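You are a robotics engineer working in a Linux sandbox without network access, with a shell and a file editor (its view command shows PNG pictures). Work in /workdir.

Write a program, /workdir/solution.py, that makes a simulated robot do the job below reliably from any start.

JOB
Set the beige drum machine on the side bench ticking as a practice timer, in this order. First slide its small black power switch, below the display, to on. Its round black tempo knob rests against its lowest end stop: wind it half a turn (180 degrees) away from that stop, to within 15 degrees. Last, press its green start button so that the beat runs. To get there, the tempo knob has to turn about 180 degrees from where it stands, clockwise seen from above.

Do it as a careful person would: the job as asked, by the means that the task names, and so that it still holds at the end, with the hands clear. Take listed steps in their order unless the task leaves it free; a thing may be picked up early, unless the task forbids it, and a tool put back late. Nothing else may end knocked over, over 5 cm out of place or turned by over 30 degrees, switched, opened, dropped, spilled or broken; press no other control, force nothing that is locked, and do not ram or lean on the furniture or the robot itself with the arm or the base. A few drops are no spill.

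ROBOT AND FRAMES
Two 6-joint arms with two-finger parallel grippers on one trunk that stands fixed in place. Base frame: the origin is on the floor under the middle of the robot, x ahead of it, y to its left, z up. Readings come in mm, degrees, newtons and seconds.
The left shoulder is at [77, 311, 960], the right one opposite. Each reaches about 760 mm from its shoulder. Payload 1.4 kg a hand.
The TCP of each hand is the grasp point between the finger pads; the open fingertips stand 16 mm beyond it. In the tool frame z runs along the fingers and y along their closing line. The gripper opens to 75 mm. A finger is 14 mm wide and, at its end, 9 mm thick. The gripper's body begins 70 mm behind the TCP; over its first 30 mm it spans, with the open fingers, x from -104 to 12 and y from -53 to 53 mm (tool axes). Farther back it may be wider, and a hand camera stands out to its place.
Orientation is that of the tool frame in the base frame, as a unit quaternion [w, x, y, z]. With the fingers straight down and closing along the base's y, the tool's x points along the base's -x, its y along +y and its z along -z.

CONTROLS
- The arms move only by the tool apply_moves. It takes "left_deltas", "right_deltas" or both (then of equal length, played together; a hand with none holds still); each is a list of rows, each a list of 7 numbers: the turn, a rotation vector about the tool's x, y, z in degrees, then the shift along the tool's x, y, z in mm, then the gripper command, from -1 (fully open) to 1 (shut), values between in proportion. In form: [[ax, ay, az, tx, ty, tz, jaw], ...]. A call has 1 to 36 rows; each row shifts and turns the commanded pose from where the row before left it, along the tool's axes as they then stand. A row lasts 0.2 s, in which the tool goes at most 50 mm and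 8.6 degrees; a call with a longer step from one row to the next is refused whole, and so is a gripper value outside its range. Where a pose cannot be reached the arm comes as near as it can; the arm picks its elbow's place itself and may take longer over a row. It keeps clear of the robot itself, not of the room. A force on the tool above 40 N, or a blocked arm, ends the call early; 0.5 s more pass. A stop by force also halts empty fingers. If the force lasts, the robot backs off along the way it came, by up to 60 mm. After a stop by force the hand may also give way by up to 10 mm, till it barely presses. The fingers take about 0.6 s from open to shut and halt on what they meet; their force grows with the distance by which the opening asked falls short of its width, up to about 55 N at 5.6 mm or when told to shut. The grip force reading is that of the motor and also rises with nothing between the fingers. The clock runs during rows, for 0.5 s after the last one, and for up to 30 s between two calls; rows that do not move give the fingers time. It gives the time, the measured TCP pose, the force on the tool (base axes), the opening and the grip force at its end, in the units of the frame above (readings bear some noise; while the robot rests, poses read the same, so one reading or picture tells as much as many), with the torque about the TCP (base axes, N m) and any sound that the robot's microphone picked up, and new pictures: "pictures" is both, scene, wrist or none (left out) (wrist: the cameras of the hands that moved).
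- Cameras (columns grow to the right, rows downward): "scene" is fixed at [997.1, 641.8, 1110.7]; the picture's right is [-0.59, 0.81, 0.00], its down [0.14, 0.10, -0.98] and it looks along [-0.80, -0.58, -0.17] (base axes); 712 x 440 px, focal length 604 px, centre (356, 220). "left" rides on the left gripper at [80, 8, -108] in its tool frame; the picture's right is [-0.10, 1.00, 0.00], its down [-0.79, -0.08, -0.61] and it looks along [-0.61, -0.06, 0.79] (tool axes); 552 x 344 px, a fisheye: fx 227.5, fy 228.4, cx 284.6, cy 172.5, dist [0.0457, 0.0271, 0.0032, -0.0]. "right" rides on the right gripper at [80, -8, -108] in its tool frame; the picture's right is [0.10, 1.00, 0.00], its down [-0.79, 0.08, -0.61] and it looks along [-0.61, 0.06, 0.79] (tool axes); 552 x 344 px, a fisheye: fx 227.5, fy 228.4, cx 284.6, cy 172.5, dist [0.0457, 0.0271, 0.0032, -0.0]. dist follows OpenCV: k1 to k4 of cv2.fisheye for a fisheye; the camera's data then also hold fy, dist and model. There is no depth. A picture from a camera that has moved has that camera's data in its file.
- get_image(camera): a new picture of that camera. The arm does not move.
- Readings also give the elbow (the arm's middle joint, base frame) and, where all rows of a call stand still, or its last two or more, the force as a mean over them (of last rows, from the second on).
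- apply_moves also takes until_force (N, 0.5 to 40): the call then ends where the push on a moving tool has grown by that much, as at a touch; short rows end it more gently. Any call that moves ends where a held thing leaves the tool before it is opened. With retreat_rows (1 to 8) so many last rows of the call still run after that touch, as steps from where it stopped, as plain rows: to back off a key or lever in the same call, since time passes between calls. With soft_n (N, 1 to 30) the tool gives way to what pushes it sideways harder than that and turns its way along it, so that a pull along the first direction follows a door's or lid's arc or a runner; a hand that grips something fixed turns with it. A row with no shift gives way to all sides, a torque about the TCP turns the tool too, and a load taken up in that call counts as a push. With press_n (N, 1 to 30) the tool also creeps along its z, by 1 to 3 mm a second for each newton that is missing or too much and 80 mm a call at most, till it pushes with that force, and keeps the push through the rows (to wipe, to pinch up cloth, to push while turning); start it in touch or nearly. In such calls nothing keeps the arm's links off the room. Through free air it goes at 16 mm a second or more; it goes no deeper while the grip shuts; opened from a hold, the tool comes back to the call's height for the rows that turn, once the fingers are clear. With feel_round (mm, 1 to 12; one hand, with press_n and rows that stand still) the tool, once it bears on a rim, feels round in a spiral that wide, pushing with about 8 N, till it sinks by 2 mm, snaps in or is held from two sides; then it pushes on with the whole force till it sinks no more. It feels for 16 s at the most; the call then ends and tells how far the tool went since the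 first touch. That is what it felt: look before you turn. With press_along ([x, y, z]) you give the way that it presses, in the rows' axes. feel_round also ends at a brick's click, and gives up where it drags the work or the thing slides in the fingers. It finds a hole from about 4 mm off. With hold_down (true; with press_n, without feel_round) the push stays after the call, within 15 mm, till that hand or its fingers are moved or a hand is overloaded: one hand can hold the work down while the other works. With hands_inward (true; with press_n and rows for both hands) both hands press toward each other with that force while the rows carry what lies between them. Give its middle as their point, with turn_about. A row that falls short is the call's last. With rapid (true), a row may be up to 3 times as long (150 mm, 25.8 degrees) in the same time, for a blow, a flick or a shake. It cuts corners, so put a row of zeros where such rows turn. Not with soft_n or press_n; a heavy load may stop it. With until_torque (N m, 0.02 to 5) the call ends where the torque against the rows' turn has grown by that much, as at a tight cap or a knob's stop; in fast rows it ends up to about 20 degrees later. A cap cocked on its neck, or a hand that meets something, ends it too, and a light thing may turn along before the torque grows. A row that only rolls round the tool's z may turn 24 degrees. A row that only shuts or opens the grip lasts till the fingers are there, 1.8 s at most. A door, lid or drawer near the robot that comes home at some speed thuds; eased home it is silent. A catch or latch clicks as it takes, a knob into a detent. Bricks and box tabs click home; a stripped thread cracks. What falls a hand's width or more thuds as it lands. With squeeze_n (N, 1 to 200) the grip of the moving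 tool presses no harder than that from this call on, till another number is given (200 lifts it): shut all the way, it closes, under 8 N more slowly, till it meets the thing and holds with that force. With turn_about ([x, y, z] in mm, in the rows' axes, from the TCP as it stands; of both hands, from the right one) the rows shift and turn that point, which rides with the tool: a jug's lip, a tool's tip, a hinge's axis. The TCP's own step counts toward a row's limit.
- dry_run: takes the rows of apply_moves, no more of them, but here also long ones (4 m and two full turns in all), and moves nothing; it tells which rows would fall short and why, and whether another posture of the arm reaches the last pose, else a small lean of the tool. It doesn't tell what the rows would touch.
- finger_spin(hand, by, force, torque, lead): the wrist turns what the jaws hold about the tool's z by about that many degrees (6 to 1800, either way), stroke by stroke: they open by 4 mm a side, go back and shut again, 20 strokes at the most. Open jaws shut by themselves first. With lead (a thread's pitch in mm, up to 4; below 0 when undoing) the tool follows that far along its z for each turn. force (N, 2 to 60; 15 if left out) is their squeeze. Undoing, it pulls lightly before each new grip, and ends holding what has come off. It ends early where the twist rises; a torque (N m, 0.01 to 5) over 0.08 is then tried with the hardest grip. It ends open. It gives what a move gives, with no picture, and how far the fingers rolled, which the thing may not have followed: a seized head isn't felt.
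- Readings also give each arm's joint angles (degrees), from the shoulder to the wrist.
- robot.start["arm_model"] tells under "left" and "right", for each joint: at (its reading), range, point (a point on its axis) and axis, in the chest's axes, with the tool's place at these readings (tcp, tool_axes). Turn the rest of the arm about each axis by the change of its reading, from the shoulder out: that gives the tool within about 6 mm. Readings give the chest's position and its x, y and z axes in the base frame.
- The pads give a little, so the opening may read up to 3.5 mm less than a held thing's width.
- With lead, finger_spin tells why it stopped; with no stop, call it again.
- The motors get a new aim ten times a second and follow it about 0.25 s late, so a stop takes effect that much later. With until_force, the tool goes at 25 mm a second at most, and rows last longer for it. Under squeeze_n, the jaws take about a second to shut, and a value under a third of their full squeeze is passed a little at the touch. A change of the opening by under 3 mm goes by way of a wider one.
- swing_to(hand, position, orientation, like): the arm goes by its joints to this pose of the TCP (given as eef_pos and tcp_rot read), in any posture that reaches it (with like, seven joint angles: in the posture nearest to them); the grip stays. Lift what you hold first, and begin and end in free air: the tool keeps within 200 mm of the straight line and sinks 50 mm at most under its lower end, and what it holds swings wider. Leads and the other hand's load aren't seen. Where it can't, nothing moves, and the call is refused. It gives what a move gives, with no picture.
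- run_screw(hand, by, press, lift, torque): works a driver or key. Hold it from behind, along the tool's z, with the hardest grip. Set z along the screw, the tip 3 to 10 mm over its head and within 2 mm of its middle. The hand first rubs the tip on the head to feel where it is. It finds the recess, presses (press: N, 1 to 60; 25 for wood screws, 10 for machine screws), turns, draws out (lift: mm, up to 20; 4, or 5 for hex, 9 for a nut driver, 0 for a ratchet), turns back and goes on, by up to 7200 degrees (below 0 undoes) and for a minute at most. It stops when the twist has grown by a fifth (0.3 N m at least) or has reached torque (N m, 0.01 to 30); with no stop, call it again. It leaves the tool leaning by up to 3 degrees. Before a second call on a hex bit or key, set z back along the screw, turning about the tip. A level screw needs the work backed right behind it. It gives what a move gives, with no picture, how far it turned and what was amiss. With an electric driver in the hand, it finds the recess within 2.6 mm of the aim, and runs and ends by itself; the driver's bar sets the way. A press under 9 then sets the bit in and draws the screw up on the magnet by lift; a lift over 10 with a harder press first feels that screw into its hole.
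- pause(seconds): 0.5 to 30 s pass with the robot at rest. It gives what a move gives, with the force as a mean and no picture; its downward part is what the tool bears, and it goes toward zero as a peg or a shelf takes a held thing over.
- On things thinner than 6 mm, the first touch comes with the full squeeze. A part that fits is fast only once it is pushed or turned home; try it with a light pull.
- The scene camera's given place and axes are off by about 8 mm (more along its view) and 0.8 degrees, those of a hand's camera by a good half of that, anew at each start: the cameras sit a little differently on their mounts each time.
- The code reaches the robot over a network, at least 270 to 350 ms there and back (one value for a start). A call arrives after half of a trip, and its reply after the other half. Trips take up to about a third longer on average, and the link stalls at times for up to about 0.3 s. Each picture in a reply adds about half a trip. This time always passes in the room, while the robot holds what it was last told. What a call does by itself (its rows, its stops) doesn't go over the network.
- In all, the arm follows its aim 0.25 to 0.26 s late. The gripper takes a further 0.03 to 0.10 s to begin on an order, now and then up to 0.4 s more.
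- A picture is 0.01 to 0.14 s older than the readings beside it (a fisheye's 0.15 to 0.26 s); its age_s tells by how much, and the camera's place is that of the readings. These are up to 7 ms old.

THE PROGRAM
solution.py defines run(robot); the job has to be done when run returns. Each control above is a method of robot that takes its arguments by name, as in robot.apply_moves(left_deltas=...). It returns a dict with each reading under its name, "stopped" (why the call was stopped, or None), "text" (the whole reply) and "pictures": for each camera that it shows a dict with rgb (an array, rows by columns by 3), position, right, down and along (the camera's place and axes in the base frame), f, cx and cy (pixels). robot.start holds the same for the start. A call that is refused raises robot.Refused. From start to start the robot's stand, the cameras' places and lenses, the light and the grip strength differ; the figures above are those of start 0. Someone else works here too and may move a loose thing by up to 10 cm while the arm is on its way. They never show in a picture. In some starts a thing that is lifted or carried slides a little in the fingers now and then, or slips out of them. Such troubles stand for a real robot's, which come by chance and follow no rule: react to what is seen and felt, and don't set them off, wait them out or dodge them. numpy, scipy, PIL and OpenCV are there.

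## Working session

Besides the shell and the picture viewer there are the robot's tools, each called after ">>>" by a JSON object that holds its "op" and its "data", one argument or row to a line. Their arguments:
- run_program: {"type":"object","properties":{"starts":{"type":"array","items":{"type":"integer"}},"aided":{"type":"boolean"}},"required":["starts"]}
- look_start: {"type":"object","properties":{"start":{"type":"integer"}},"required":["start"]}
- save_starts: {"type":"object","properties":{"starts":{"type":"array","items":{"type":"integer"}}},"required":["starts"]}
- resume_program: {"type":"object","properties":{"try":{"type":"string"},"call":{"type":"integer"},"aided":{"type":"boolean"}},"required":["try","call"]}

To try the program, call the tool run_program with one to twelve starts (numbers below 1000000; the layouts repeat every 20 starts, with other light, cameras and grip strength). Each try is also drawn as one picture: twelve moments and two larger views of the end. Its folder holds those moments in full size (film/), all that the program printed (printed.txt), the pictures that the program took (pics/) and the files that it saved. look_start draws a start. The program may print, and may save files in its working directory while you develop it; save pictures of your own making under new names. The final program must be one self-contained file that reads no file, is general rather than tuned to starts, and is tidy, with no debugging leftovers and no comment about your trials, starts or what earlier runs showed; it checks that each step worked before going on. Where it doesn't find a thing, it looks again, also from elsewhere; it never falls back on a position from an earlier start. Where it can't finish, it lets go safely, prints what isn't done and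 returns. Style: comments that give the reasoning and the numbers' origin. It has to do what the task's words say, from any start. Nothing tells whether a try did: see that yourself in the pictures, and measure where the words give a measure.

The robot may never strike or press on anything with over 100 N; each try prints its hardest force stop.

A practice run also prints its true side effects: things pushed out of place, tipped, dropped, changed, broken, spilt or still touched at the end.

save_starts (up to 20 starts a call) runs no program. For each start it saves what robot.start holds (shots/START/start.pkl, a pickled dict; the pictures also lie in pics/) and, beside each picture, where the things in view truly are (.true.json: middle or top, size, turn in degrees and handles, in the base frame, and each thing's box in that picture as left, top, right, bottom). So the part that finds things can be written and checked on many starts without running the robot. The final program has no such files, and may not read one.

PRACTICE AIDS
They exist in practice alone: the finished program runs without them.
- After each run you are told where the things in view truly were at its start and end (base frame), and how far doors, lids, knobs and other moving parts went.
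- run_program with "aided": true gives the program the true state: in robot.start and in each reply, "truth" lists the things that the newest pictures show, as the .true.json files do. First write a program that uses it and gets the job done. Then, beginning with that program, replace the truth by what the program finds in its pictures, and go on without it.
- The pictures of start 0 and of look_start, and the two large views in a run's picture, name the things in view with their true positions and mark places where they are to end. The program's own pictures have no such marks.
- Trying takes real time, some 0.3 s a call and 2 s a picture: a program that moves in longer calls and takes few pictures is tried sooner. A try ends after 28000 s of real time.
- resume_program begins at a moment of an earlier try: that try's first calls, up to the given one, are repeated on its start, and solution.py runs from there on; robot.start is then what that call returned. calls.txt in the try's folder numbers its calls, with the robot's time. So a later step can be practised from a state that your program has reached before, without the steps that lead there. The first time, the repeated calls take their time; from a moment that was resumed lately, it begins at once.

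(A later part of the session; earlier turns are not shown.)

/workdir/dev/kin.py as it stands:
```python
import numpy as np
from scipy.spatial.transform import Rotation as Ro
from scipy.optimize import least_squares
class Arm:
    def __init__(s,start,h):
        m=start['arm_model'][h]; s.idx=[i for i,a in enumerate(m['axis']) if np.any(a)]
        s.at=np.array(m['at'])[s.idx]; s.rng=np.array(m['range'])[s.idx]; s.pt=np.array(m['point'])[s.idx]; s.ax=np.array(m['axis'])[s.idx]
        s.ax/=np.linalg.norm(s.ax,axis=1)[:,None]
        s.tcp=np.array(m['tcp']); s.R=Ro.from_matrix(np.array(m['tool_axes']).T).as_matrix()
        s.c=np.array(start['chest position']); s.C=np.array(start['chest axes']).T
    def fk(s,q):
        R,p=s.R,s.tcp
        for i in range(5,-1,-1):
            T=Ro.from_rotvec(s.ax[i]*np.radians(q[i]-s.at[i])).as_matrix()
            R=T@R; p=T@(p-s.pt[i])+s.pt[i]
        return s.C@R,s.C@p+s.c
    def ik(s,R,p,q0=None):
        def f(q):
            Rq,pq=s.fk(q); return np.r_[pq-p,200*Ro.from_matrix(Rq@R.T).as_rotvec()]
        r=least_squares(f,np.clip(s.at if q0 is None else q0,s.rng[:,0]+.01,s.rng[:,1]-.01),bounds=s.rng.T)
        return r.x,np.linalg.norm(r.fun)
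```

```bash
cd /workdir; python3 -c "
import sys; sys.path.insert(0,'dev')
from kin import *
import pickle
np.set_printoptions(precision=1,suppress=True,linewidth=200)
L=pickle.load(open('runs/002_start0/log.pkl','rb'))
A=Arm(L[0],'right')
D=np.diag([-1.,1,-1])
Ry=lambda a:Ro.from_euler('y',a,degrees=True).as_matrix()
Rz=lambda a:Ro.from_euler('z',a,degrees=True).as_matrix()
for z in [805,850,900]:
 for r in [400,465,507,550,600,650]:
  for lean in [0,10,20,30,40]:
    out=[]
    for yaw in [0,30,45,90]:
      q,e=A.ik(Rz(yaw)@Ry(-lean)@D,np.array([60+r,-300,z])); out.append(str(q[1:]) if e<.1 else '-')
    print(z,r,lean,*out)
"
```

```text
805 400 0 [46.3 80.  53.6 90.   0. ] [ 45.2  82.1  52.7  90.  -27.1] [ 43.8  84.6  51.6  90.  -40.9] [ 37.9  95.1  47.1  90.  -83.7]
805 400 10 [37.3 95.  37.7 90.   0. ] [ 37.2  95.1  38.9  85.2 -28.6] [ 37.1  95.2  40.4  83.1 -43.1] [ 36.8  95.5  47.3  80.  -87.9]
805 400 20 [ 29.8 108.5  21.7  90.    0. ] [ 30.7 106.8  25.2  79.8 -29.6] [ 31.7 104.7  29.5  75.6 -44.8] [ 37.1  95.   48.6  70.  -92.4]
805 400 30 [ 24.1 120.8   5.1  90.    0. ] [ 25.7 117.4  11.2  74.  -29.9] [ 27.8 113.3  18.5  67.5 -45.8] [ 38.9  93.5  51.4  60.2 -97.4]
805 400 40 [ 20.6 131.9 -12.5  90.    0. ] [ 22.7 127.1  -3.9  67.7 -29.3] [ 25.5 121.    6.9  58.9 -45.9] [  42.1   90.7   55.9   50.8 -103.4]
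805 465 0 [64.5 45.7 69.8 90.   0. ] [ 62.4  49.8  67.8  90.  -27.5] [ 60.1  54.1  65.7  90.  -41.4] [ 51.7  70.1  58.2  90.  -84.6]
805 465 10 [51.3 70.  48.7 90.   0. ] [ 51.2  70.1  50.   85.2 -28.8] [ 51.1  70.2  51.4  83.1 -43.3] [ 50.7  70.7  58.2  80.  -88.2]
805 465 20 [42.1 87.5 30.4 90.   0. ] [ 43.1  85.4  34.1  79.9 -29.4] [ 44.4  82.9  38.7  75.7 -44.6] [ 51.1  70.1  59.5  70.  -92. ]
805 465 30 [ 35.4 102.   12.5  90.    0. ] [ 37.2  98.3  18.7  74.2 -29.4] [ 39.5  93.5  26.3  67.8 -45.1] [ 52.8  68.2  62.2  60.2 -96.4]
805 465 40 [ 31.1 114.6  -5.7  90.    0. ] [ 33.4 109.4   2.8  68.3 -28.4] [ 36.4 102.7  13.6  59.5 -44.6] [  56.    64.7   66.7   50.6 -101.6]
805 507 0 - - - [ 64.4  45.8  69.7  90.  -85. ]
805 507 10 [64.1 45.5 60.4 90.   0. ] [ 64.   45.7  61.6  85.1 -28.8] [ 63.9  45.9  63.   83.1 -43.4] [ 63.4  46.7  69.6  80.  -88.3]
805 507 20 [51.4 70.5 38.1 90.   0. ] [ 52.7  67.9  42.1  79.9 -29.3] [ 54.3  64.6  47.   75.7 -44.5] [ 63.9  45.8  71.   70.  -91.9]
805 507 30 [43.4 88.  18.7 90.   0. ] [ 45.4  83.6  25.1  74.3 -29.1] [ 48.1  78.   33.1  67.9 -44.7] [ 66.1  42.7  74.2  60.1 -95.8]
805 507 40 [ 38.2 102.   -0.2  90.    0. ] [ 40.7  96.3   8.3  68.5 -27.9] [ 44.1  88.9  19.4  59.8 -43.9] [  70.6   36.2   80.    50.5 -100.7]
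805 550 0 - - - -
805 550 10 - - - -
805 550 20 [64.5 45.5 49.9 90.   0. ] [ 66.8  40.7  55.1  79.9 -29.3] [ 70.4  33.5  62.   75.7 -44.4] -
805 550 30 [52.8 70.6 26.7 90.   0. ] [ 55.4  65.   33.6  74.4 -28.9] [ 59.1  57.4  42.6  68.  -44.4] -
805 550 40 [46.1 87.5  6.4 90.   0. ] [ 49.1  80.9  15.3  68.8 -27.6] [ 53.2  72.   27.   60.1 -43.3] -
805 600 0 - - - -
805 600 10 - - - -
805 600 20 - - - -
805 600 30 [69.  39.3 41.8 90.   0. ] [ 77.1  22.5  54.4  74.5 -28.7] - -
805 600 40 [57.2 66.4 16.4 90.   0. ] [ 61.4  57.3  26.4  69.  -27.2] [ 68.4  42.6  40.9  60.3 -42.8] -
805 650 0 - - - -
805 650 10 - - - -
805 650 20 - - - -
805 650 30 - - - -
805 650 40 [76.7 27.8 35.5 90.   0. ] - - -
850 400 0 [42.9 75.4 61.8 90.   0. ] [ 41.6  77.5  60.8  90.  -27.1] [ 40.1  80.1  59.8  90.  -40.9] [ 33.7  90.8  55.5  90.  -83.7]
850 400 10 [33.2 90.6 46.2 90.   0. ] [ 33.1  90.7  47.4  85.2 -28.6] [ 33.   90.8  48.9  83.1 -43.1] [ 32.7  91.1  55.8  80.  -87.9]
850 400 20 [ 24.9 104.3  30.8  90.    0. ] [ 25.9 102.6  34.2  79.8 -29.6] [ 27.1 100.4  38.4  75.6 -44.8] [ 33.1  90.6  57.1  70.  -92.4]
850 400 30 [ 18.1 116.8  15.   90.    0. ] [ 20.1 113.5  20.8  74.  -29.9] [ 22.5 109.3  27.8  67.5 -45.8] [ 34.7  89.2  59.7  60.2 -97.4]
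850 400 40 [ 13.1 128.5  -1.6  90.    0. ] [ 15.8 123.6   6.5  67.7 -29.3] [ 19.3 117.4  16.7  58.9 -45.9] [  37.8   86.8   64.    50.8 -103.4]
850 465 0 [63.9 36.7 79.4 90.   0. ] [ 61.2  41.9  76.9  90.  -27.5] [ 58.4  47.2  74.4  90.  -41.4] [ 48.8  65.   66.3  90.  -84.6]
850 465 10 [48.4 64.6 56.9 90.   0. ] [ 48.4  64.7  58.2  85.2 -28.8] [ 48.3  64.8  59.6  83.1 -43.3] [ 47.9  65.3  66.5  80.  -88.2]
850 465 20 [38.3 83.1 38.6 90.   0. ] [ 39.4  80.9  42.3  79.9 -29.4] [ 40.9  78.2  46.9  75.7 -44.6] [ 48.3  64.7  67.7  70.  -92. ]
850 465 30 [30.6 98.2 21.1 90.   0. ] [ 32.7  94.3  27.2  74.2 -29.4] [ 35.3  89.4  34.6  67.8 -45.1] [ 50.   62.9  70.3  60.2 -96.4]
850 465 40 [ 25.1 111.4   3.4  90.    0. ] [ 27.8 106.1  11.6  68.3 -28.4] [ 31.4  99.2  22.1  59.5 -44.6] [  53.1   59.7   74.7   50.6 -101.6]
850 507 0 - - - [ 63.8  36.8  79.4  90.  -85. ]
850 507 10 [63.8 35.9 70.3 90.   0. ] [ 63.6  36.2  71.4  85.1 -28.8] [ 63.5  36.4  72.8  83.1 -43.4] [ 62.9  37.5  79.4  80.  -88.3]
850 507 20 [48.5 65.3 46.2 90.   0. ] [ 49.9  62.5  50.3  79.9 -29.3] [ 51.8  58.8  55.3  75.7 -44.5] [ 63.5  36.2  80.9  70.  -91.9]
850 507 30 [39.3 84.  26.7 90.   0. ] [ 41.6  79.4  33.1  74.3 -29.1] [ 44.6  73.5  41.   67.9 -44.7] [ 66.2  32.3  84.4  60.1 -95.8]
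850 507 40 [33.  98.9  8.1 90.   0. ] [ 35.9  93.   16.5  68.5 -27.9] [ 39.8  85.3  27.3  59.8 -43.9] -
850 550 0 - - - -
850 550 10 - - - -
850 550 20 [64.  36.3 59.7 90.   0. ] [ 67.6  28.9  66.1  79.9 -29.3] - -
850 550 30 [49.5 65.9 34.5 90.   0. ] [ 52.6  59.8  41.6  74.4 -28.9] [ 56.9  51.2  51.   68.  -44.4] -
850 550 40 [41.7 84.2 14.1 90.   0. ] [ 45.   77.3  23.   68.8 -27.6] [ 49.6  67.8  34.6  60.1 -43.3] -
850 600 0 - - - -
850 600 10 - - - -
850 600 20 - - - -
850 600 30 [69.4 28.2 52.4 90.   0. ] - - -
850 600 40 [53.7 62.4 23.9 90.   0. ] [ 58.5  52.4  34.2  69.  -27.2] [ 67.3  34.4  50.2  60.3 -42.8] -
850 650 0 - - - -
850 650 10 - - - -
850 650 20 - - - -
850 650 30 - - - -
850 650 40 - - - -
900 400 0 [40.8 67.4 71.8 90.   0. ] [ 39.4  69.8  70.8  90.  -27.1] [ 37.7  72.5  69.8  90.  -40.9] [ 30.6  83.8  65.5  90.  -83.7]
900 400 10 [30.3 83.5 56.3 90.   0. ] [ 30.2  83.5  57.5  85.2 -28.6] [ 30.1  83.6  59.   83.1 -43.1] [ 29.8  83.9  65.9  80.  -87.9]
900 400 20 [21.2 97.6 41.2 90.   0. ] [ 22.3  95.8  44.6  79.8 -29.6] [ 23.6  93.6  48.7  75.6 -44.8] [ 30.2  83.4  67.3  70.  -92.4]
900 400 30 [ 13.4 110.5  26.1  90.    0. ] [ 15.6 107.1  31.7  74.  -29.9] [ 18.3 102.8  38.5  67.5 -45.8] [ 31.7  82.2  69.8  60.2 -97.4]
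900 400 40 [  7.  122.6  10.5  90.    0. ] [ 10.2 117.6  18.1  67.7 -29.3] [ 14.2 111.4  27.8  58.9 -45.9] [  34.6   80.2   73.8   50.8 -103.4]
900 465 0 - - [ 60.5  31.7  87.8  90.  -41.4] [ 47.5  55.7  76.7  90.  -84.6]
900 465 10 [47.4 55.1 67.5 90.   0. ] [ 47.3  55.2  68.7  85.2 -28.8] [ 47.2  55.3  70.2  83.1 -43.3] [ 46.8  55.8  77.   80.  -88.2]
900 465 20 [35.7 75.7 48.6 90.   0. ] [ 37.   73.3  52.3  79.9 -29.4] [ 38.6  70.4  56.9  75.7 -44.6] [ 47.3  55.1  78.3  70.  -92. ]
900 465 30 [26.9 91.9 31.2 90.   0. ] [ 29.2  87.8  37.2  74.2 -29.4] [ 32.2  82.6  44.5  67.8 -45.1] [ 48.9  53.4  80.9  60.2 -96.4]
900 465 40 [ 20.1 105.9  14.   90.    0. ] [ 23.2 100.4  21.9  68.3 -28.4] [ 27.3  93.3  32.1  59.5 -44.6] [  52.    50.3   85.1   50.6 -101.6]
900 507 0 - - - -
900 507 10 - - - -
900 507 20 [47.2 56.1 56.6 90.   0. ] [ 49.   52.7  60.9  79.9 -29.3] [ 51.4  48.1  66.3  75.7 -44.5] -
900 507 30 [36.3 77.2 36.5 90.   0. ] [ 39.   72.2  42.9  74.3 -29.1] [ 42.5  65.7  51.   67.9 -44.7] -
900 507 40 [28.7 93.4 17.9 90.   0. ] [ 32.   87.2  26.2  68.5 -27.9] [ 36.4  79.   37.   59.8 -43.9] -
900 550 0 - - - -
900 550 10 - - - -
900 550 20 - - - -
900 550 30 [47.8 57.5 44.6 90.   0. ] [ 51.6  50.2  52.2  74.4 -28.9] [ 57.4  38.8  62.8  68.  -44.4] -
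900 550 40 [38.1 78.3 23.6 90.   0. ] [ 42.   70.8  32.5  68.8 -27.6] [ 47.5  60.2  44.4  60.1 -43.3] -
900 600 0 - - - -
900 600 10 - - - -
900 600 20 - - - -
900 600 30 - - - -
900 600 40 [51.7 54.6 33.7 90.   0. ] [ 57.9  42.1  45.1  69.  -27.2] - -
900 650 0 - - - -
900 650 10 - - - -
900 650 20 - - - -
900 650 30 - - - -
900 650 40 - - - -
```

```bash
cd /workdir; cat > dev/head.py <<'E'
import numpy as np, pickle
from scipy.spatial.transform import Rotation as Ro
np.set_printoptions(precision=2,suppress=True,linewidth=200)
LOG=[]
def pose(r,h):
    q=r[h+'_tcp_rot']; return Ro.from_quat([*q[1:],q[0]]).as_matrix(), np.array(r[h+'_eef_pos'])
DOWN=np.diag([-1.,1,-1])
Ry=lambda a:Ro.from_euler('y',a,degrees=True).as_matrix()
Rz=lambda a:Ro.from_euler('z',a,degrees=True).as_matrix()
def ori(yaw,lean): return Rz(yaw)@Ry(-lean)@DOWN
class H:
    def __init__(s,robot,h):
        s.robot=robot; s.h=h; s.R,s.p=pose(robot.start,h); s.r=robot.start
    def go(s,p,R,jaw,pics='wrist',hold=2,step=25,**kw):
        h=s.h; p=np.array(p,float)
        rv=Ro.from_matrix(s.R.T@R).as_rotvec()
        n=int(max(1,np.ceil(np.linalg.norm(p-s.p)/step),np.ceil(np.degrees(np.linalg.norm(rv))/7)))
        rows=[];Ri=s.R
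        for i in range(n):
            rows.append([*np.degrees(rv/n),*(Ri.T@(p-s.p)/n),jaw]); Ri=Ri@Ro.from_rotvec(rv/n).as_matrix()
        rows+=[[0]*6+[jaw]]*hold
        r=s.robot.apply_moves(**{h+'_deltas':[[float(x) for x in w] for w in rows]},pictures=pics,**kw)
        s.R,s.p=R,p; s.r=r
        Rm,pm=pose(r,h)
        print(len(LOG),h,'cmd',p,'err',pm-p,'roterr',np.degrees(Ro.from_matrix(Rm@R.T).as_rotvec()),r[h+'_wrist_force'],r[h+'_gripper_width'],r['stopped'],[l for l in r['text'].split('\n') if 'reach' in l or 'sound' in l])
        r=dict(r); r['cmd']=(h,R,p,jaw); LOG.append(r); return r
def truth(r,n): return [t for t in r['truth'] if t['name']==n][0]
E
cat dev/head.py > solution.py; cat >> solution.py <<'E'
def run(robot):
    LOG.append(robot.start)
    M=np.array(truth(robot.start,'drum machine')['centre'])
    A=H(robot,'right'); B=H(robot,'left')
    B.go([262,460,1022],DOWN,-1,'none')
    A.go([380,-100,930],ori(0,15),-1)
    A.go(M+[0,-10,110],ori(0,20),-1)
    A.go(M+[0,-10,60],ori(0,20),-1)
    A.go(M+[-30,-10,55],ori(0,10),-1)
    A.go(M+[36,-42,55],ori(0,20),-1)
    A.go(M+[36,-42,55],ori(0,5),-1)
    A.go(M+[56,-42,55],ori(0,5),-1)
    A.go(M+[56,-70,55],ori(0,0),-1)
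    A.go(M+[36,-42,55],ori(60,20),-1)
    A.go(M+[36,-42,55],ori(90,10),-1)
    A.go(M+[36,-42,55],ori(30,20),-1)
    A.go(M+[36,-42,55],ori(-30,20),-1)
    A.go(M+[36,-42,55],ori(-70,10),-1)
    for j in [-1,-.5,0,.5,1]:
        A.go(M+[-30,-10,55],ori(0,20),j,hold=5)
    A.go([300,-200,950],ori(0,10),-1,'none')
    A.go([262,-460,1000],ori(0,10),-1,'none')
    B.go([350,200,930],ori(0,15),-1)
    B.go(M+[0,10,110],ori(0,20),-1)
    B.go(M+[4,78,55],ori(0,20),-1)
    B.go(M+[4,78,55],ori(0,5),-1)
    B.go(M+[34,78,55],ori(0,0),-1)
    B.go(M+[4,78,55],ori(-60,10),-1)
    B.go(M+[4,78,55],ori(-90,10),-1)
    B.go(M+[4,78,55],ori(60,10),-1)
    for j in [-1,-.5,0,.5,1]:
        B.go(M+[4,88,55],ori(0,10),j,hold=5,pics='both')
    pickle.dump(LOG,open('log.pkl','wb'))
E
```

```text
(no output)
```

>>> {"op": "run_program", "data": {
  "starts": [1],
  "aided": true
}}

```text
start 1: the program ran to its end; ended at 94 s after 34 calls; force stops 0; side effects: none; picture: runs/003_start1/film.png
truly, at the start (base frame, mm): drum machine power switch middle [414.0, 78.0, 788.0], slid to 0.0 (shut 0.0, open 11.0); tempo knob middle [446.0, -42.0, 792.0], turned to 0.0 degrees (shut 0.0, open 270.0); start button middle [444.0, -80.0, 786.0], slid to -0.0 (shut 0.0, open 2.0); clap pad middle [374.0, -69.0, 787.0], slid to -0.0 (shut 0.0, open 2.0); kick pad middle [374.0, 69.0, 787.0], slid to -0.0 (shut 0.0, open 2.0); hat pad middle [374.0, -23.0, 787.0], slid to -0.0 (shut 0.0, open 2.0); snare pad middle [374.0, 23.0, 787.0], slid to -0.0 (shut 0.0, open 2.0); drum machine middle [410.0, 0.0, 770.0], turned -90.0 degrees; orange usb stick middle [562.0, 140.0, 757.0], turned -90.0 degrees; recorder power switch middle [609.0, -234.0, 786.0], slid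 to 0.0 (shut 0.0, open 11.0); yellow jack plug middle [597.0, 220.0, 759.0], turned -129.0 degrees; record button middle [631.0, -210.0, 784.0], slid to -0.0 (shut 0.0, open 2.0); yellow jack plug middle [597.0, 280.0, 759.0], turned 126.0 degrees; recorder phantom power button middle [635.0, -235.0, 784.0], slid to -0.0 (shut 0.0, open 2.0); field recorder middle [660.0, -230.0, 768.0], turned -79.0 degrees
truly, at the end (base frame, mm): drum machine power switch middle [414.0, 78.0, 788.0], slid to 0.0 (shut 0.0, open 11.0); tempo knob middle [446.0, -42.0, 792.0], turned to -0.0 degrees (shut 0.0, open 270.0); start button middle [444.0, -80.0, 786.0], slid to -0.0 (shut 0.0, open 2.0); kick pad middle [374.0, 69.0, 787.0], slid to -0.0 (shut 0.0, open 2.0); snare pad middle [374.0, 23.0, 787.0], slid to -0.0 (shut 0.0, open 2.0); drum machine middle [410.0, 0.0, 770.0], turned -90.0 degrees; hat pad middle [374.0, -23.0, 787.0], slid to -0.0 (shut 0.0, open 2.0); orange usb stick middle [562.0, 140.0, 757.0], turned -90.0 degrees; clap pad middle [374.0, -69.0, 787.0], slid to -0.0 (shut 0.0, open 2.0); yellow jack plug middle [597.0, 220.0, 759.0], turned -129.0 degrees; yellow jack plug middle [597.0, 280.0, 759.0], turned 126.0 degrees; yellow patch lead middle [701.0, 250.0, 757.0]; blue jack plug middle [597.0, 370.0, 759.0], turned -129.0 degrees; record button middle [631.0, -210.0, 784.0], slid to -0.0 (shut 0.0, open 2.0); recorder power switch middle [609.0, -234.0, 786.0], slid to 0.0 (shut 0.0, open 11.0); blue jack plug middle [597.0, 430.0, 759.0], turned 126.0 degrees
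truly, parts that move: drum machine power switch slides from 0 (shut) to 11 (open) mm: 0 at the start, 0 to 0 on the way, 0 at the end; tempo knob turns from 0 (shut) to 270 (open) degrees: 0 at the start, 0 to 0 on the way, -0 at the end; start button slides from 0 (shut) to 2 (open) mm: -0 at the start, -0 to -0 on the way, -0 at the end; clap pad slides from 0 (shut) to 2 (open) mm: -0 at the start, -0 to -0 on the way, -0 at the end; kick pad slides from 0 (shut) to 2 (open) mm: -0 at the start, -0 to -0 on the way, -0 at the end; hat pad slides from 0 (shut) to 2 (open) mm: -0 at the start, -0 to -0 on the way, -0 at the end; snare pad slides from 0 (shut) to 2 (open) mm: -0 at the start, -0 to -0 on the way, -0 at the end; recorder power switch slides from 0 (shut) to 11 (open) mm: 0 at the start, 0 to 0 on the way, 0 at the end
, -3.3, 0.4] 75.5 None []
12 right cmd [446. -42. 825.] err [-1.7  0.1 -5.6] roterr [-0.    0.66  0.42] [3.7, 3.6, -0.5] 75.5 None []
13 right cmd [446. -42. 825.] err [ 0.5 -1.5  2.8] roterr [ 0.37 -0.12  0.41] [-3.3, -3.5, 0.0] 75.5 None []
14 right cmd [446. -42. 825.] err [0.8 0.  3.7] roterr [-0.1  -0.68  0.5 ] [-1.8, -2.1, -0.7] 75.5 None []
15 right cmd [380. -10. 825.] err [ 1.  -2.  -3.5] roterr [-0.43  0.53 -0.89] [4.2, 2.7, -1.8] 75.5 None []
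16 right cmd [380. -10. 825.] err [ 0.3 -1.4 -3.6] roterr [-0.64  0.55 -0.34] [2.5, 2.0, -0.9] 55.9 None []
17 right cmd [380. -10. 825.] err [-0.2 -0.9 -3.4] roterr [-0.3   0.3  -0.29] [0.8, -0.1, 0.2] 38.4 None []
18 right cmd [380. -10. 825.] err [-0.3 -0.9 -3.1] roterr [-0.3   0.3  -0.29] [1.4, 0.9, -0.5] 19.2 None []
19 right cmd [380. -10. 825.] err [-0.3 -1.  -3. ] roterr [-0.32  0.3  -0.17] [2.0, 1.1, -0.8] 0.0 None []
20 right cmd [ 300. -200.  950.] err [ 1.9  0.7 -0.7] roterr [-0.34 -0.1  -0.03] [0.4, 1.1, -0.1] 74.9 None []
21 right cmd [ 262. -460. 1000.] err [-1.8  0.1 -2.4] roterr [-0.46  0.13 -0.04] [-1.1, 2.5, -2.1] 74.9 None []
22 left cmd [350. 200. 930.] err [-3.9  2.   0.3] roterr [-0.2   0.41 -0.26] [-3.0, 1.5, -0.7] 75.0 None []
23 left cmd [410.  10. 880.] err [-0.9  0.5  2.8] roterr [-0.36 -0.04  0.05] [-4.3, 4.0, -0.2] 75.0 None []
24 left cmd [414.  78. 825.] err [-1.2  0.9 -4.6] roterr [0.5  0.55 0.44] [4.4, -3.0, -0.5] 75.0 None []
25 left cmd [414.  78. 825.] err [-0.2 -1.2  2.6] roterr [ 0.1  -0.39  0.35] [-4.4, 2.1, -0.5] 75.0 None []
26 left cmd [444.  78. 825.] err [ 0.4 -1.8  3.1] roterr [ 0.11 -0.69  0.11] [-7.4, 2.8, -0.2] 75.0 None []
27 left cmd [414.  78. 825.] err [ 0.8  1.8 -4.3] roterr [0.85 0.55 0.85] [4.1, -2.6, -1.4] 75.0 None []
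28 left cmd [414.  78. 825.] err [ 1.3  2.  -4.5] roterr [0.51 0.13 0.56] [2.3, -1.0, -0.3] 75.0 None []
29 left cmd [414.  78. 825.] err [ 0.  -1.6 -4.7] roterr [-0.34  0.29 -0.43] [3.7, -3.2, -0.3] 75.0 None []
30 left cmd [414.  88. 825.] err [-0.6  1.1 -4.2] roterr [0.45 0.48 0.15] [1.2, -1.6, -1.3] 75.0 None []
31 left cmd [414.  88. 825.] err [-0.1  0.2 -4.4] roterr [0.21 0.24 0.25] [3.8, -2.8, -0.2] 56.2 None []
32 left cmd [414.  88. 825.] err [-0.6  0.4 -4.3] roterr [ 0.35  0.36 -0.08] [1.8, -1.7, -0.2] 38.0 None []
33 left cmd [414.  88. 825.] err [-0.6  0.5 -4.3] roterr [ 0.35  0.36 -0.08] [0.5, -0.7, -1.3] 18.8 None []
34 left cmd [414.  88. 825.] err [-0.5  0.5 -4.2] roterr [ 0.35  0.36 -0.08] [2.4, -1.0, -1.1] 0.0 None []
```

```bash
cd /workdir; head -14 runs/003_start1/printed.txt; cat > dev/mont.py <<'E'
import numpy as np, cv2
def mont(ims,path,cols=3,scale=1,labels=None,interp=cv2.INTER_CUBIC):
    ims=[cv2.resize(i,None,fx=scale,fy=scale,interpolation=interp) if scale!=1 else i.copy() for i in ims]
    ims=[np.dstack([i]*3) if i.ndim==2 else i for i in ims]
    h=max(i.shape[0] for i in ims); w=max(i.shape[1] for i in ims); rows=-(-len(ims)//cols)
    W=np.zeros((h*rows,w*cols,3),np.uint8)
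    for k,i in enumerate(ims):
        i=np.ascontiguousarray(i)
        cv2.putText(i,str(labels[k] if labels else k),(5,18),0,.55,(255,255,0),1)
        W[k//cols*h:k//cols*h+i.shape[0],k%cols*w:k%cols*w+i.shape[1]]=i
    cv2.imwrite(path,W[...,::-1])
E
python3 -c "
import sys; sys.path.insert(0,'dev')
from mont import *
import pickle
L=pickle.load(open('runs/003_start1/log.pkl','rb'))
ims=[(i,r['pictures'][r['cmd'][0]]['rgb']) for i,r in enumerate(L) if 'cmd' in r and r['pictures']]
mont([a[1] for a in ims[:18]],'pics/e1.png',3,labels=[a[0] for a in ims[:18]])
mont([a[1] for a in ims[18:]],'pics/e2.png',3,labels=[a[0] for a in ims[18:]])
"
```

```text
1 left cmd [ 262.  460. 1022.] err [-3.8 -0.3 -0.4] roterr [0.34 0.34 0.34] [-1.6, -1.7, -2.1] 75.0 None []
2 right cmd [ 380. -100.  930.] err [ 0.4 -0.6  4.5] roterr [ 0.45 -0.29  0.06] [-0.3, -1.3, 0.6] 75.5 None []
3 right cmd [410. -10. 880.] err [-3.2 -2.5  1.8] roterr [0.17 0.08 0.38] [-2.8, -3.5, -0.8] 75.5 None []
4 right cmd [410. -10. 830.] err [1.1 2.3 6.5] roterr [ 0.75 -0.51  0.36] [0.2, 0.7, 1.4] 75.5 None []
5 right cmd [380. -10. 825.] err [ 0.6 -0.2  1.3] roterr [ 0.09 -0.33  0.24] [-2.3, -3.0, 0.6] 75.5 None []
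6 right cmd [446. -42. 825.] err [-1.6  1.6  0.2] roterr [ 0.27  0.3  -0.19] [0.2, 0.4, 0.9] 75.5 None []
7 right cmd [446. -42. 825.] err [-0.4 -0.2  3.6] roterr [ 0.23 -0.73 -0.1 ] [-5.3, -4.0, 0.1] 75.5 None []
8 right cmd [466. -42. 825.] err [1.1 1.1 3. ] roterr [ 0.24 -0.73 -0.33] [-7.1, -4.2, -0.4] 75.5 None []
9 right cmd [466. -70. 825.] err [0.2 0.5 3.3] roterr [-0.11 -0.69 -0.11] [-6.5, -2.3, -0.6] 75.5 None []
10 right cmd [446. -42. 825.] err [ 0.5 -3.1 -5.2] roterr [-0.72  0.38 -0.79] [4.4, 1.9, -0.7] 75.5 None []
11 right cmd [446. -42. 825.] err [-0.1 -1.3  3.1] roterr [ 0.62 -0.05 -0.41] [-4.4, -3.3, 0.4] 75.5 None []
12 right cmd [446. -42. 825.] err [-1.7  0.1 -5.6] roterr [-0.    0.66  0.42] [3.7, 3.6, -0.5] 75.5 None []
13 right cmd [446. -42. 825.] err [ 0.5 -1.5  2.8] roterr [ 0.37 -0.12  0.41] [-3.3, -3.5, 0.0] 75.5 None []
14 right cmd [446. -42. 825.] err [0.8 0.  3.7] roterr [-0.1  -0.68  0.5 ] [-1.8, -2.1, -0.7] 75.5 None []
```

View /workdir/pics/e1.png

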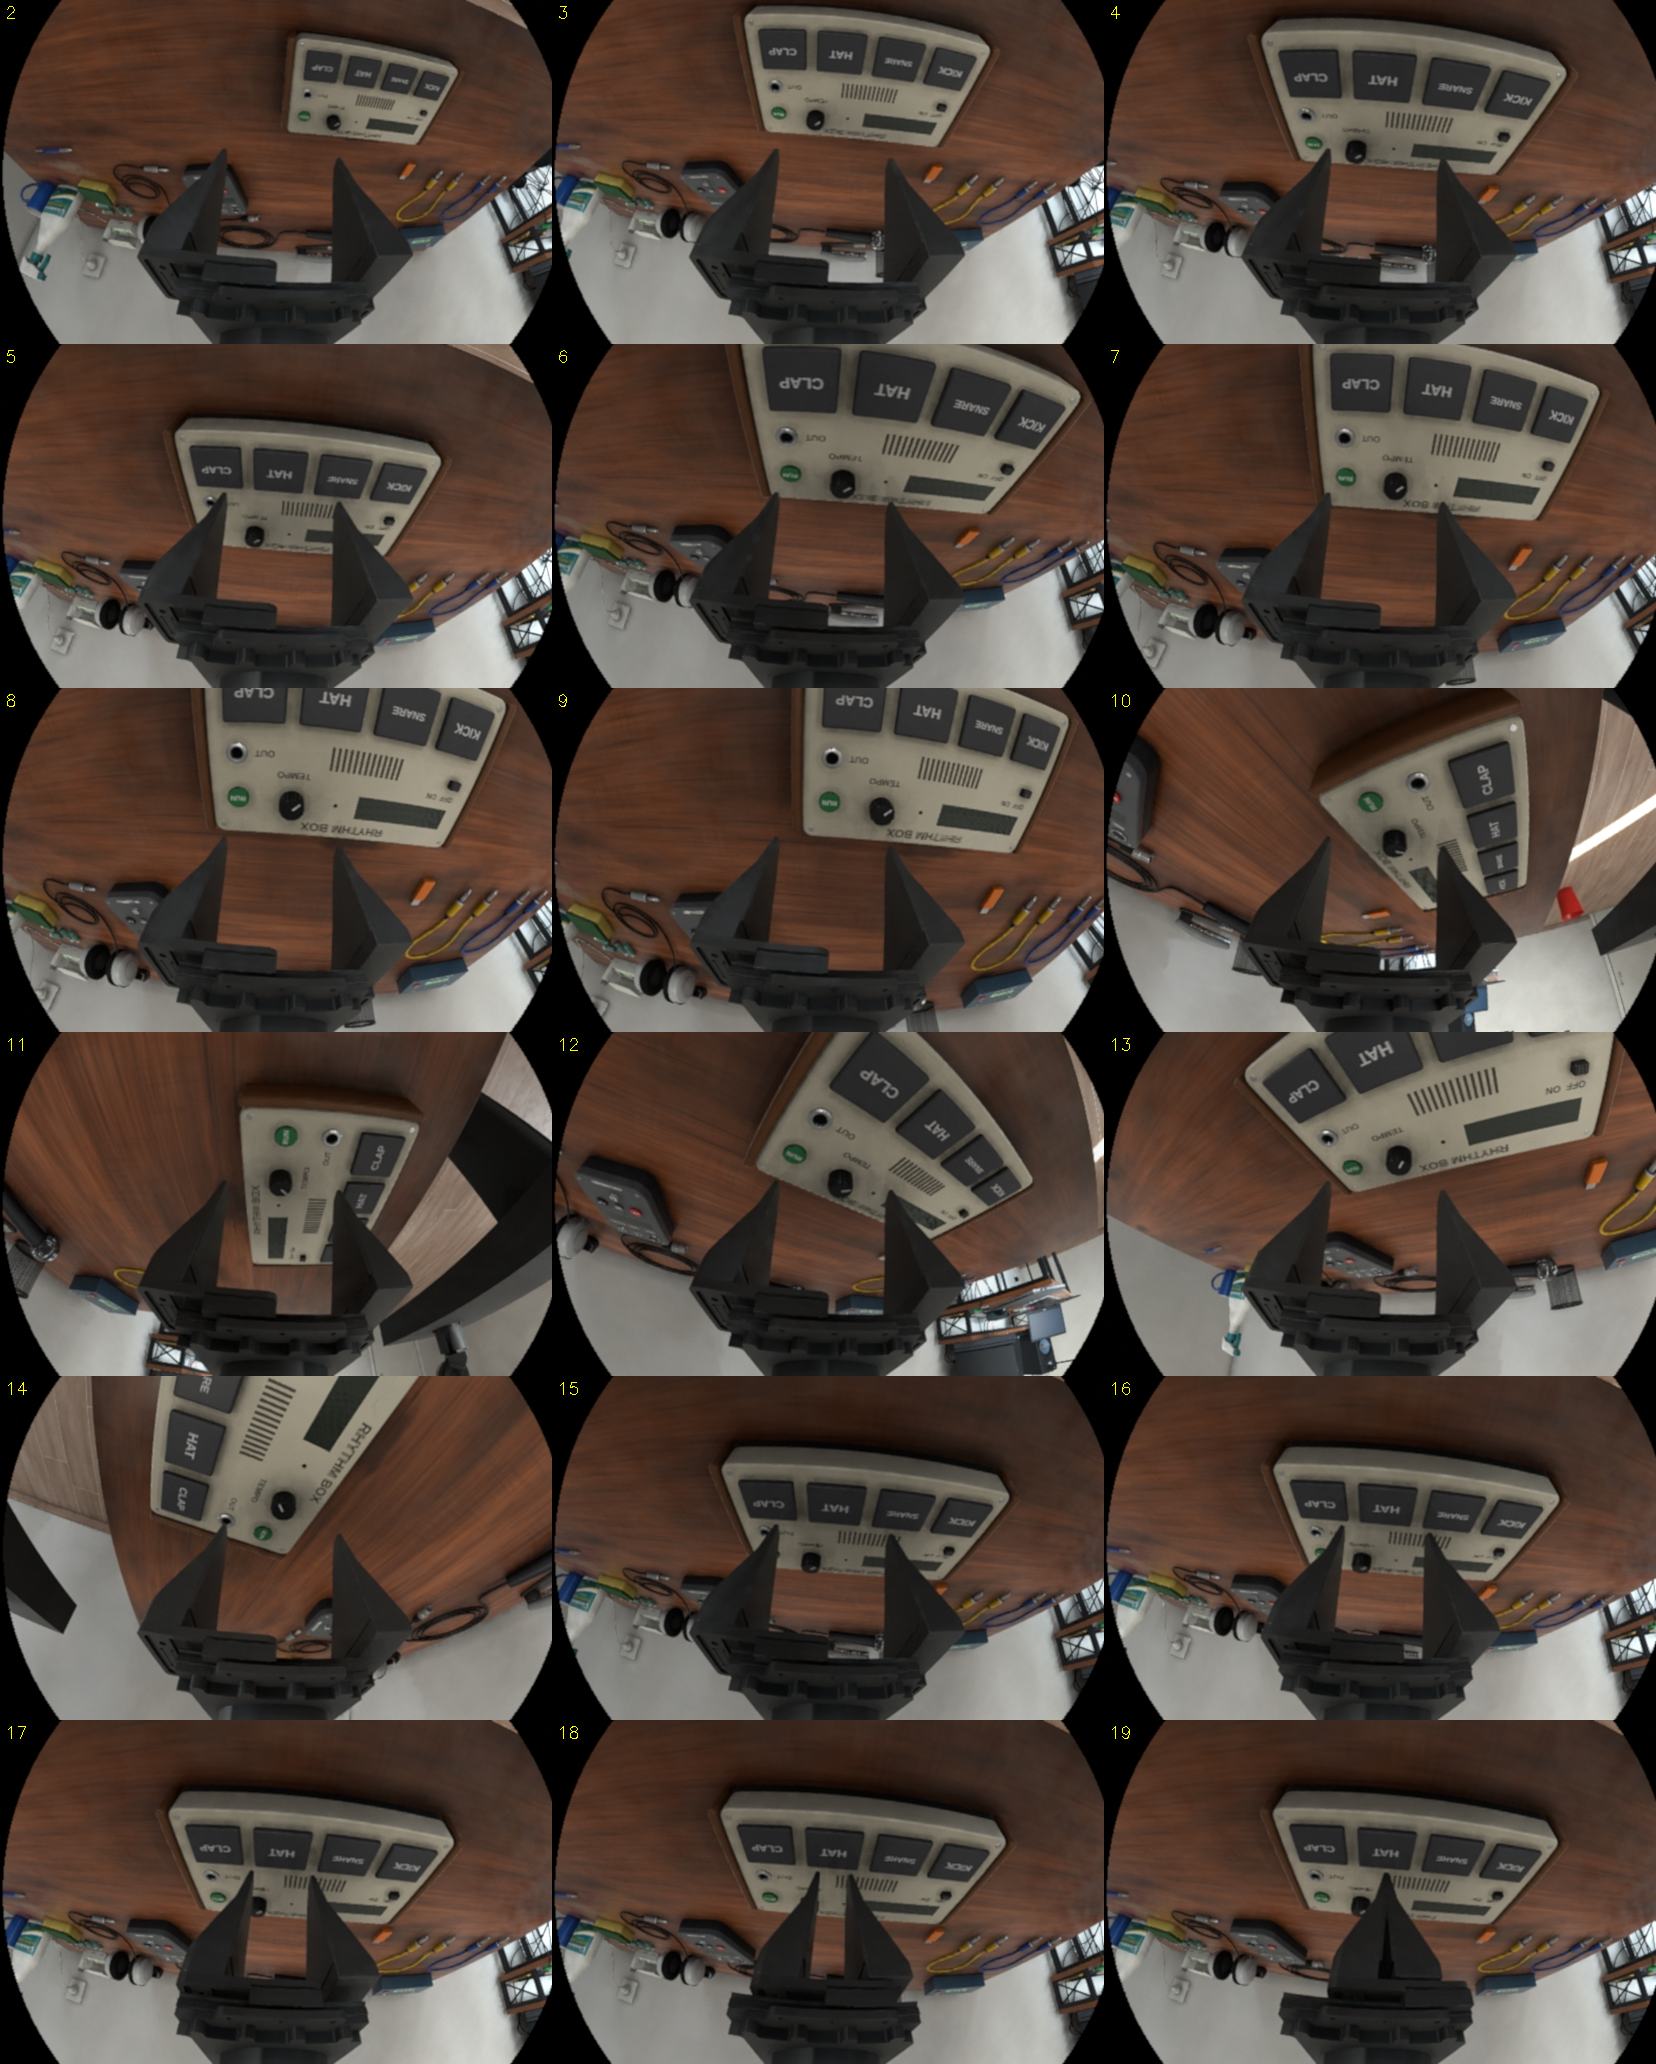

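View /workdir/pics/e2.png

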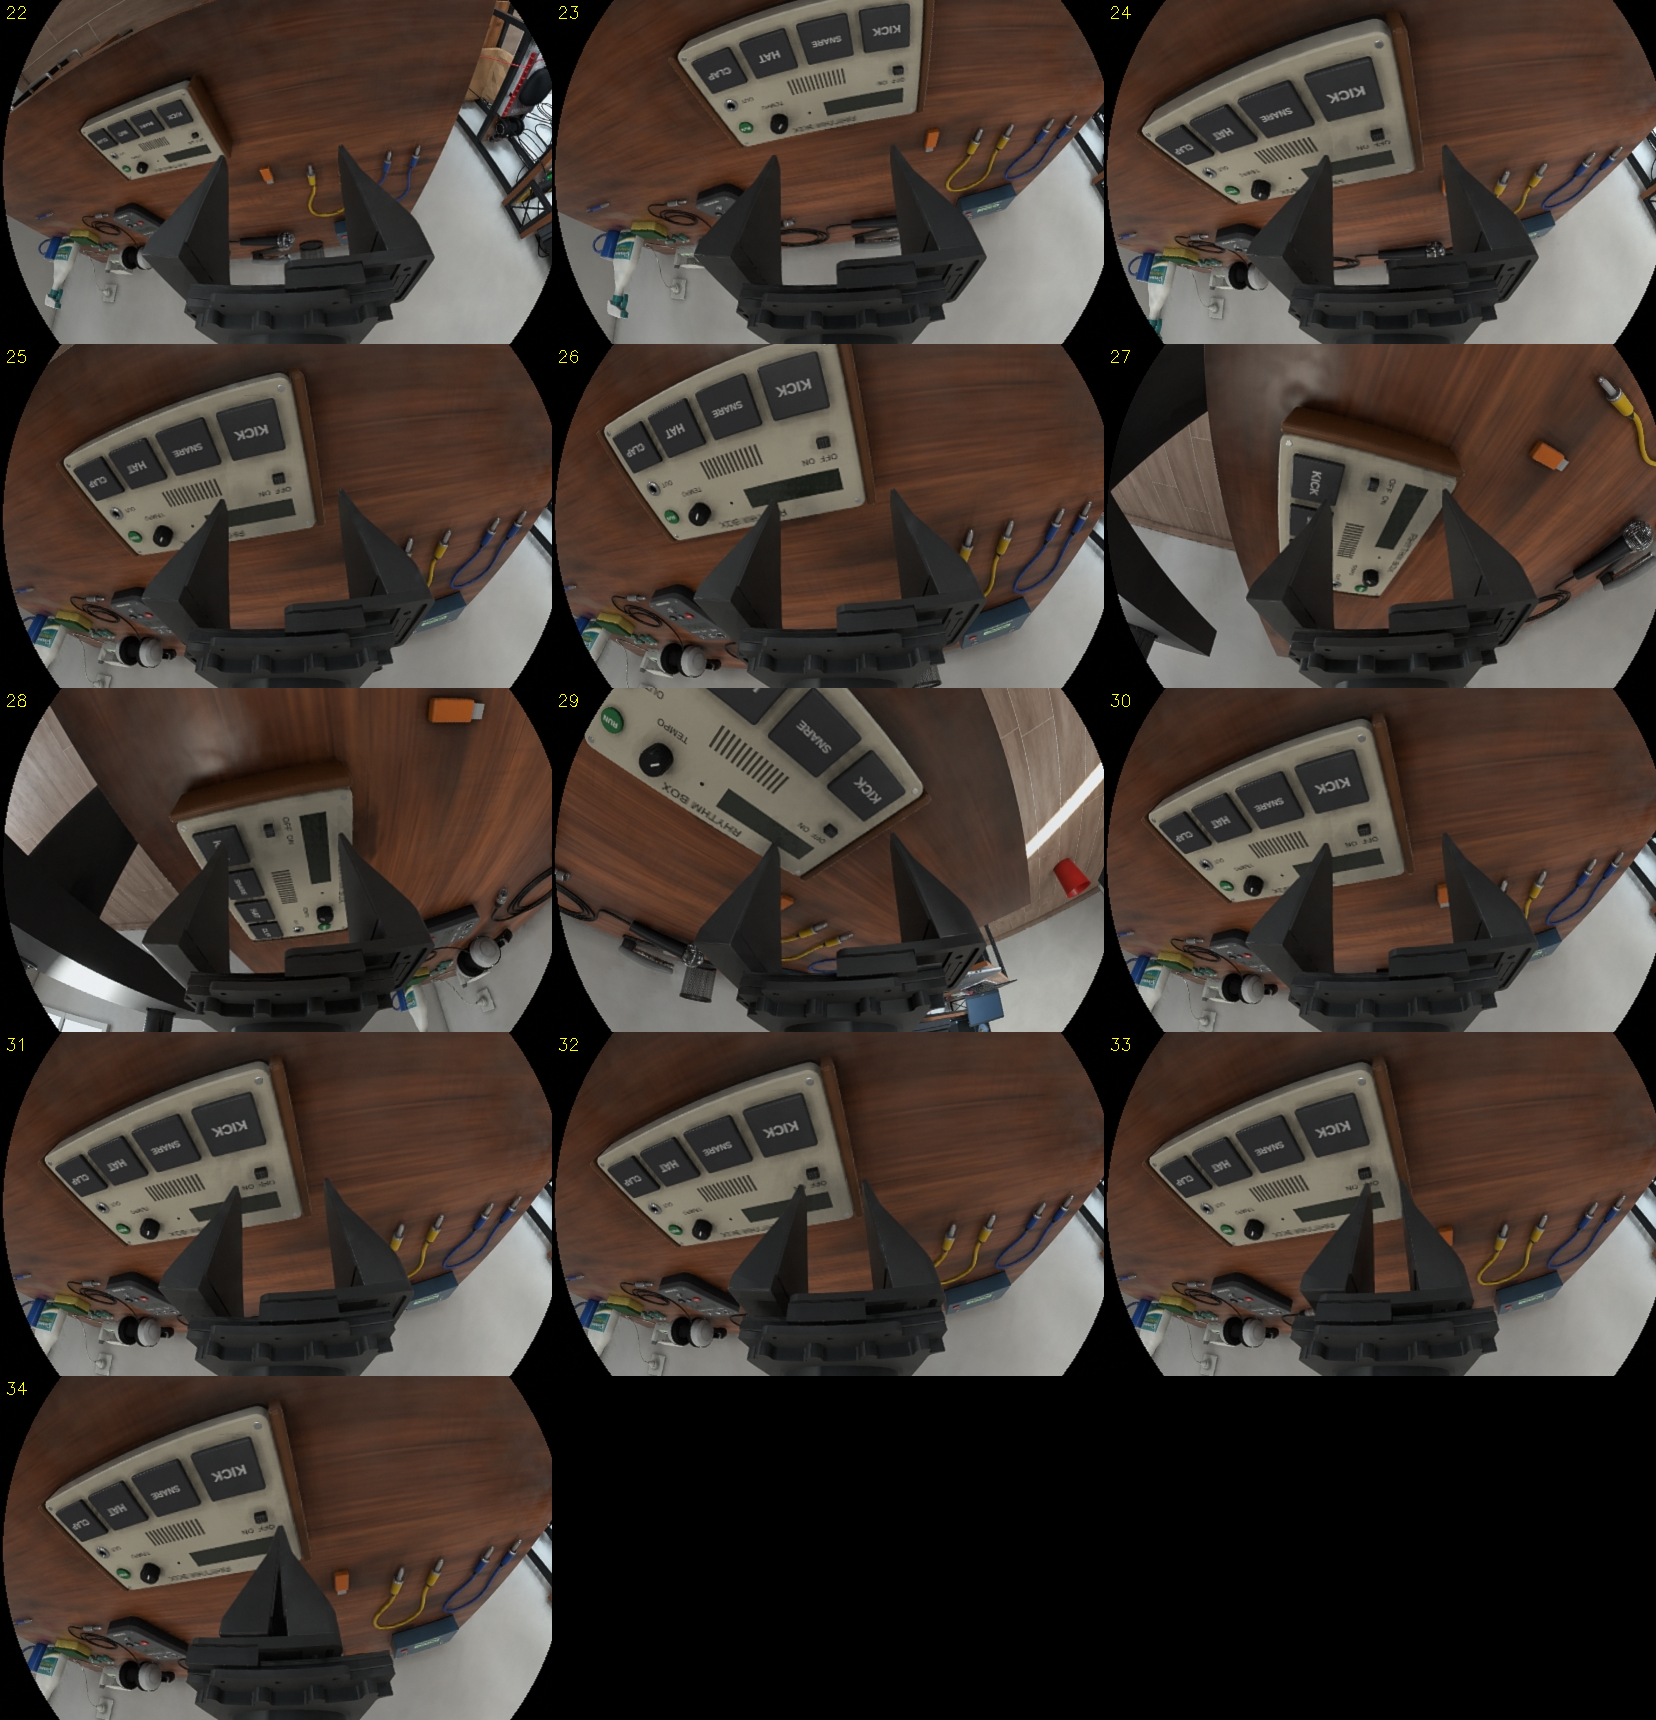

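```bash
cd /workdir; python3 -c "
import sys; sys.path.insert(0,'dev')
from mont import *
import pickle
L=pickle.load(open('runs/003_start1/log.pkl','rb'))
g=lambda i:L[i]['pictures'][L[i]['cmd'][0]]['rgb']
mont([g(7)[0:200,180:520],g(26)[0:200,30:370]],'pics/z.png',1,4)
mont([g(29)[0:200,0:400],g(28)[50:270,150:400]],'pics/z2.png',1,4)
"
```

```text
(no output)
```

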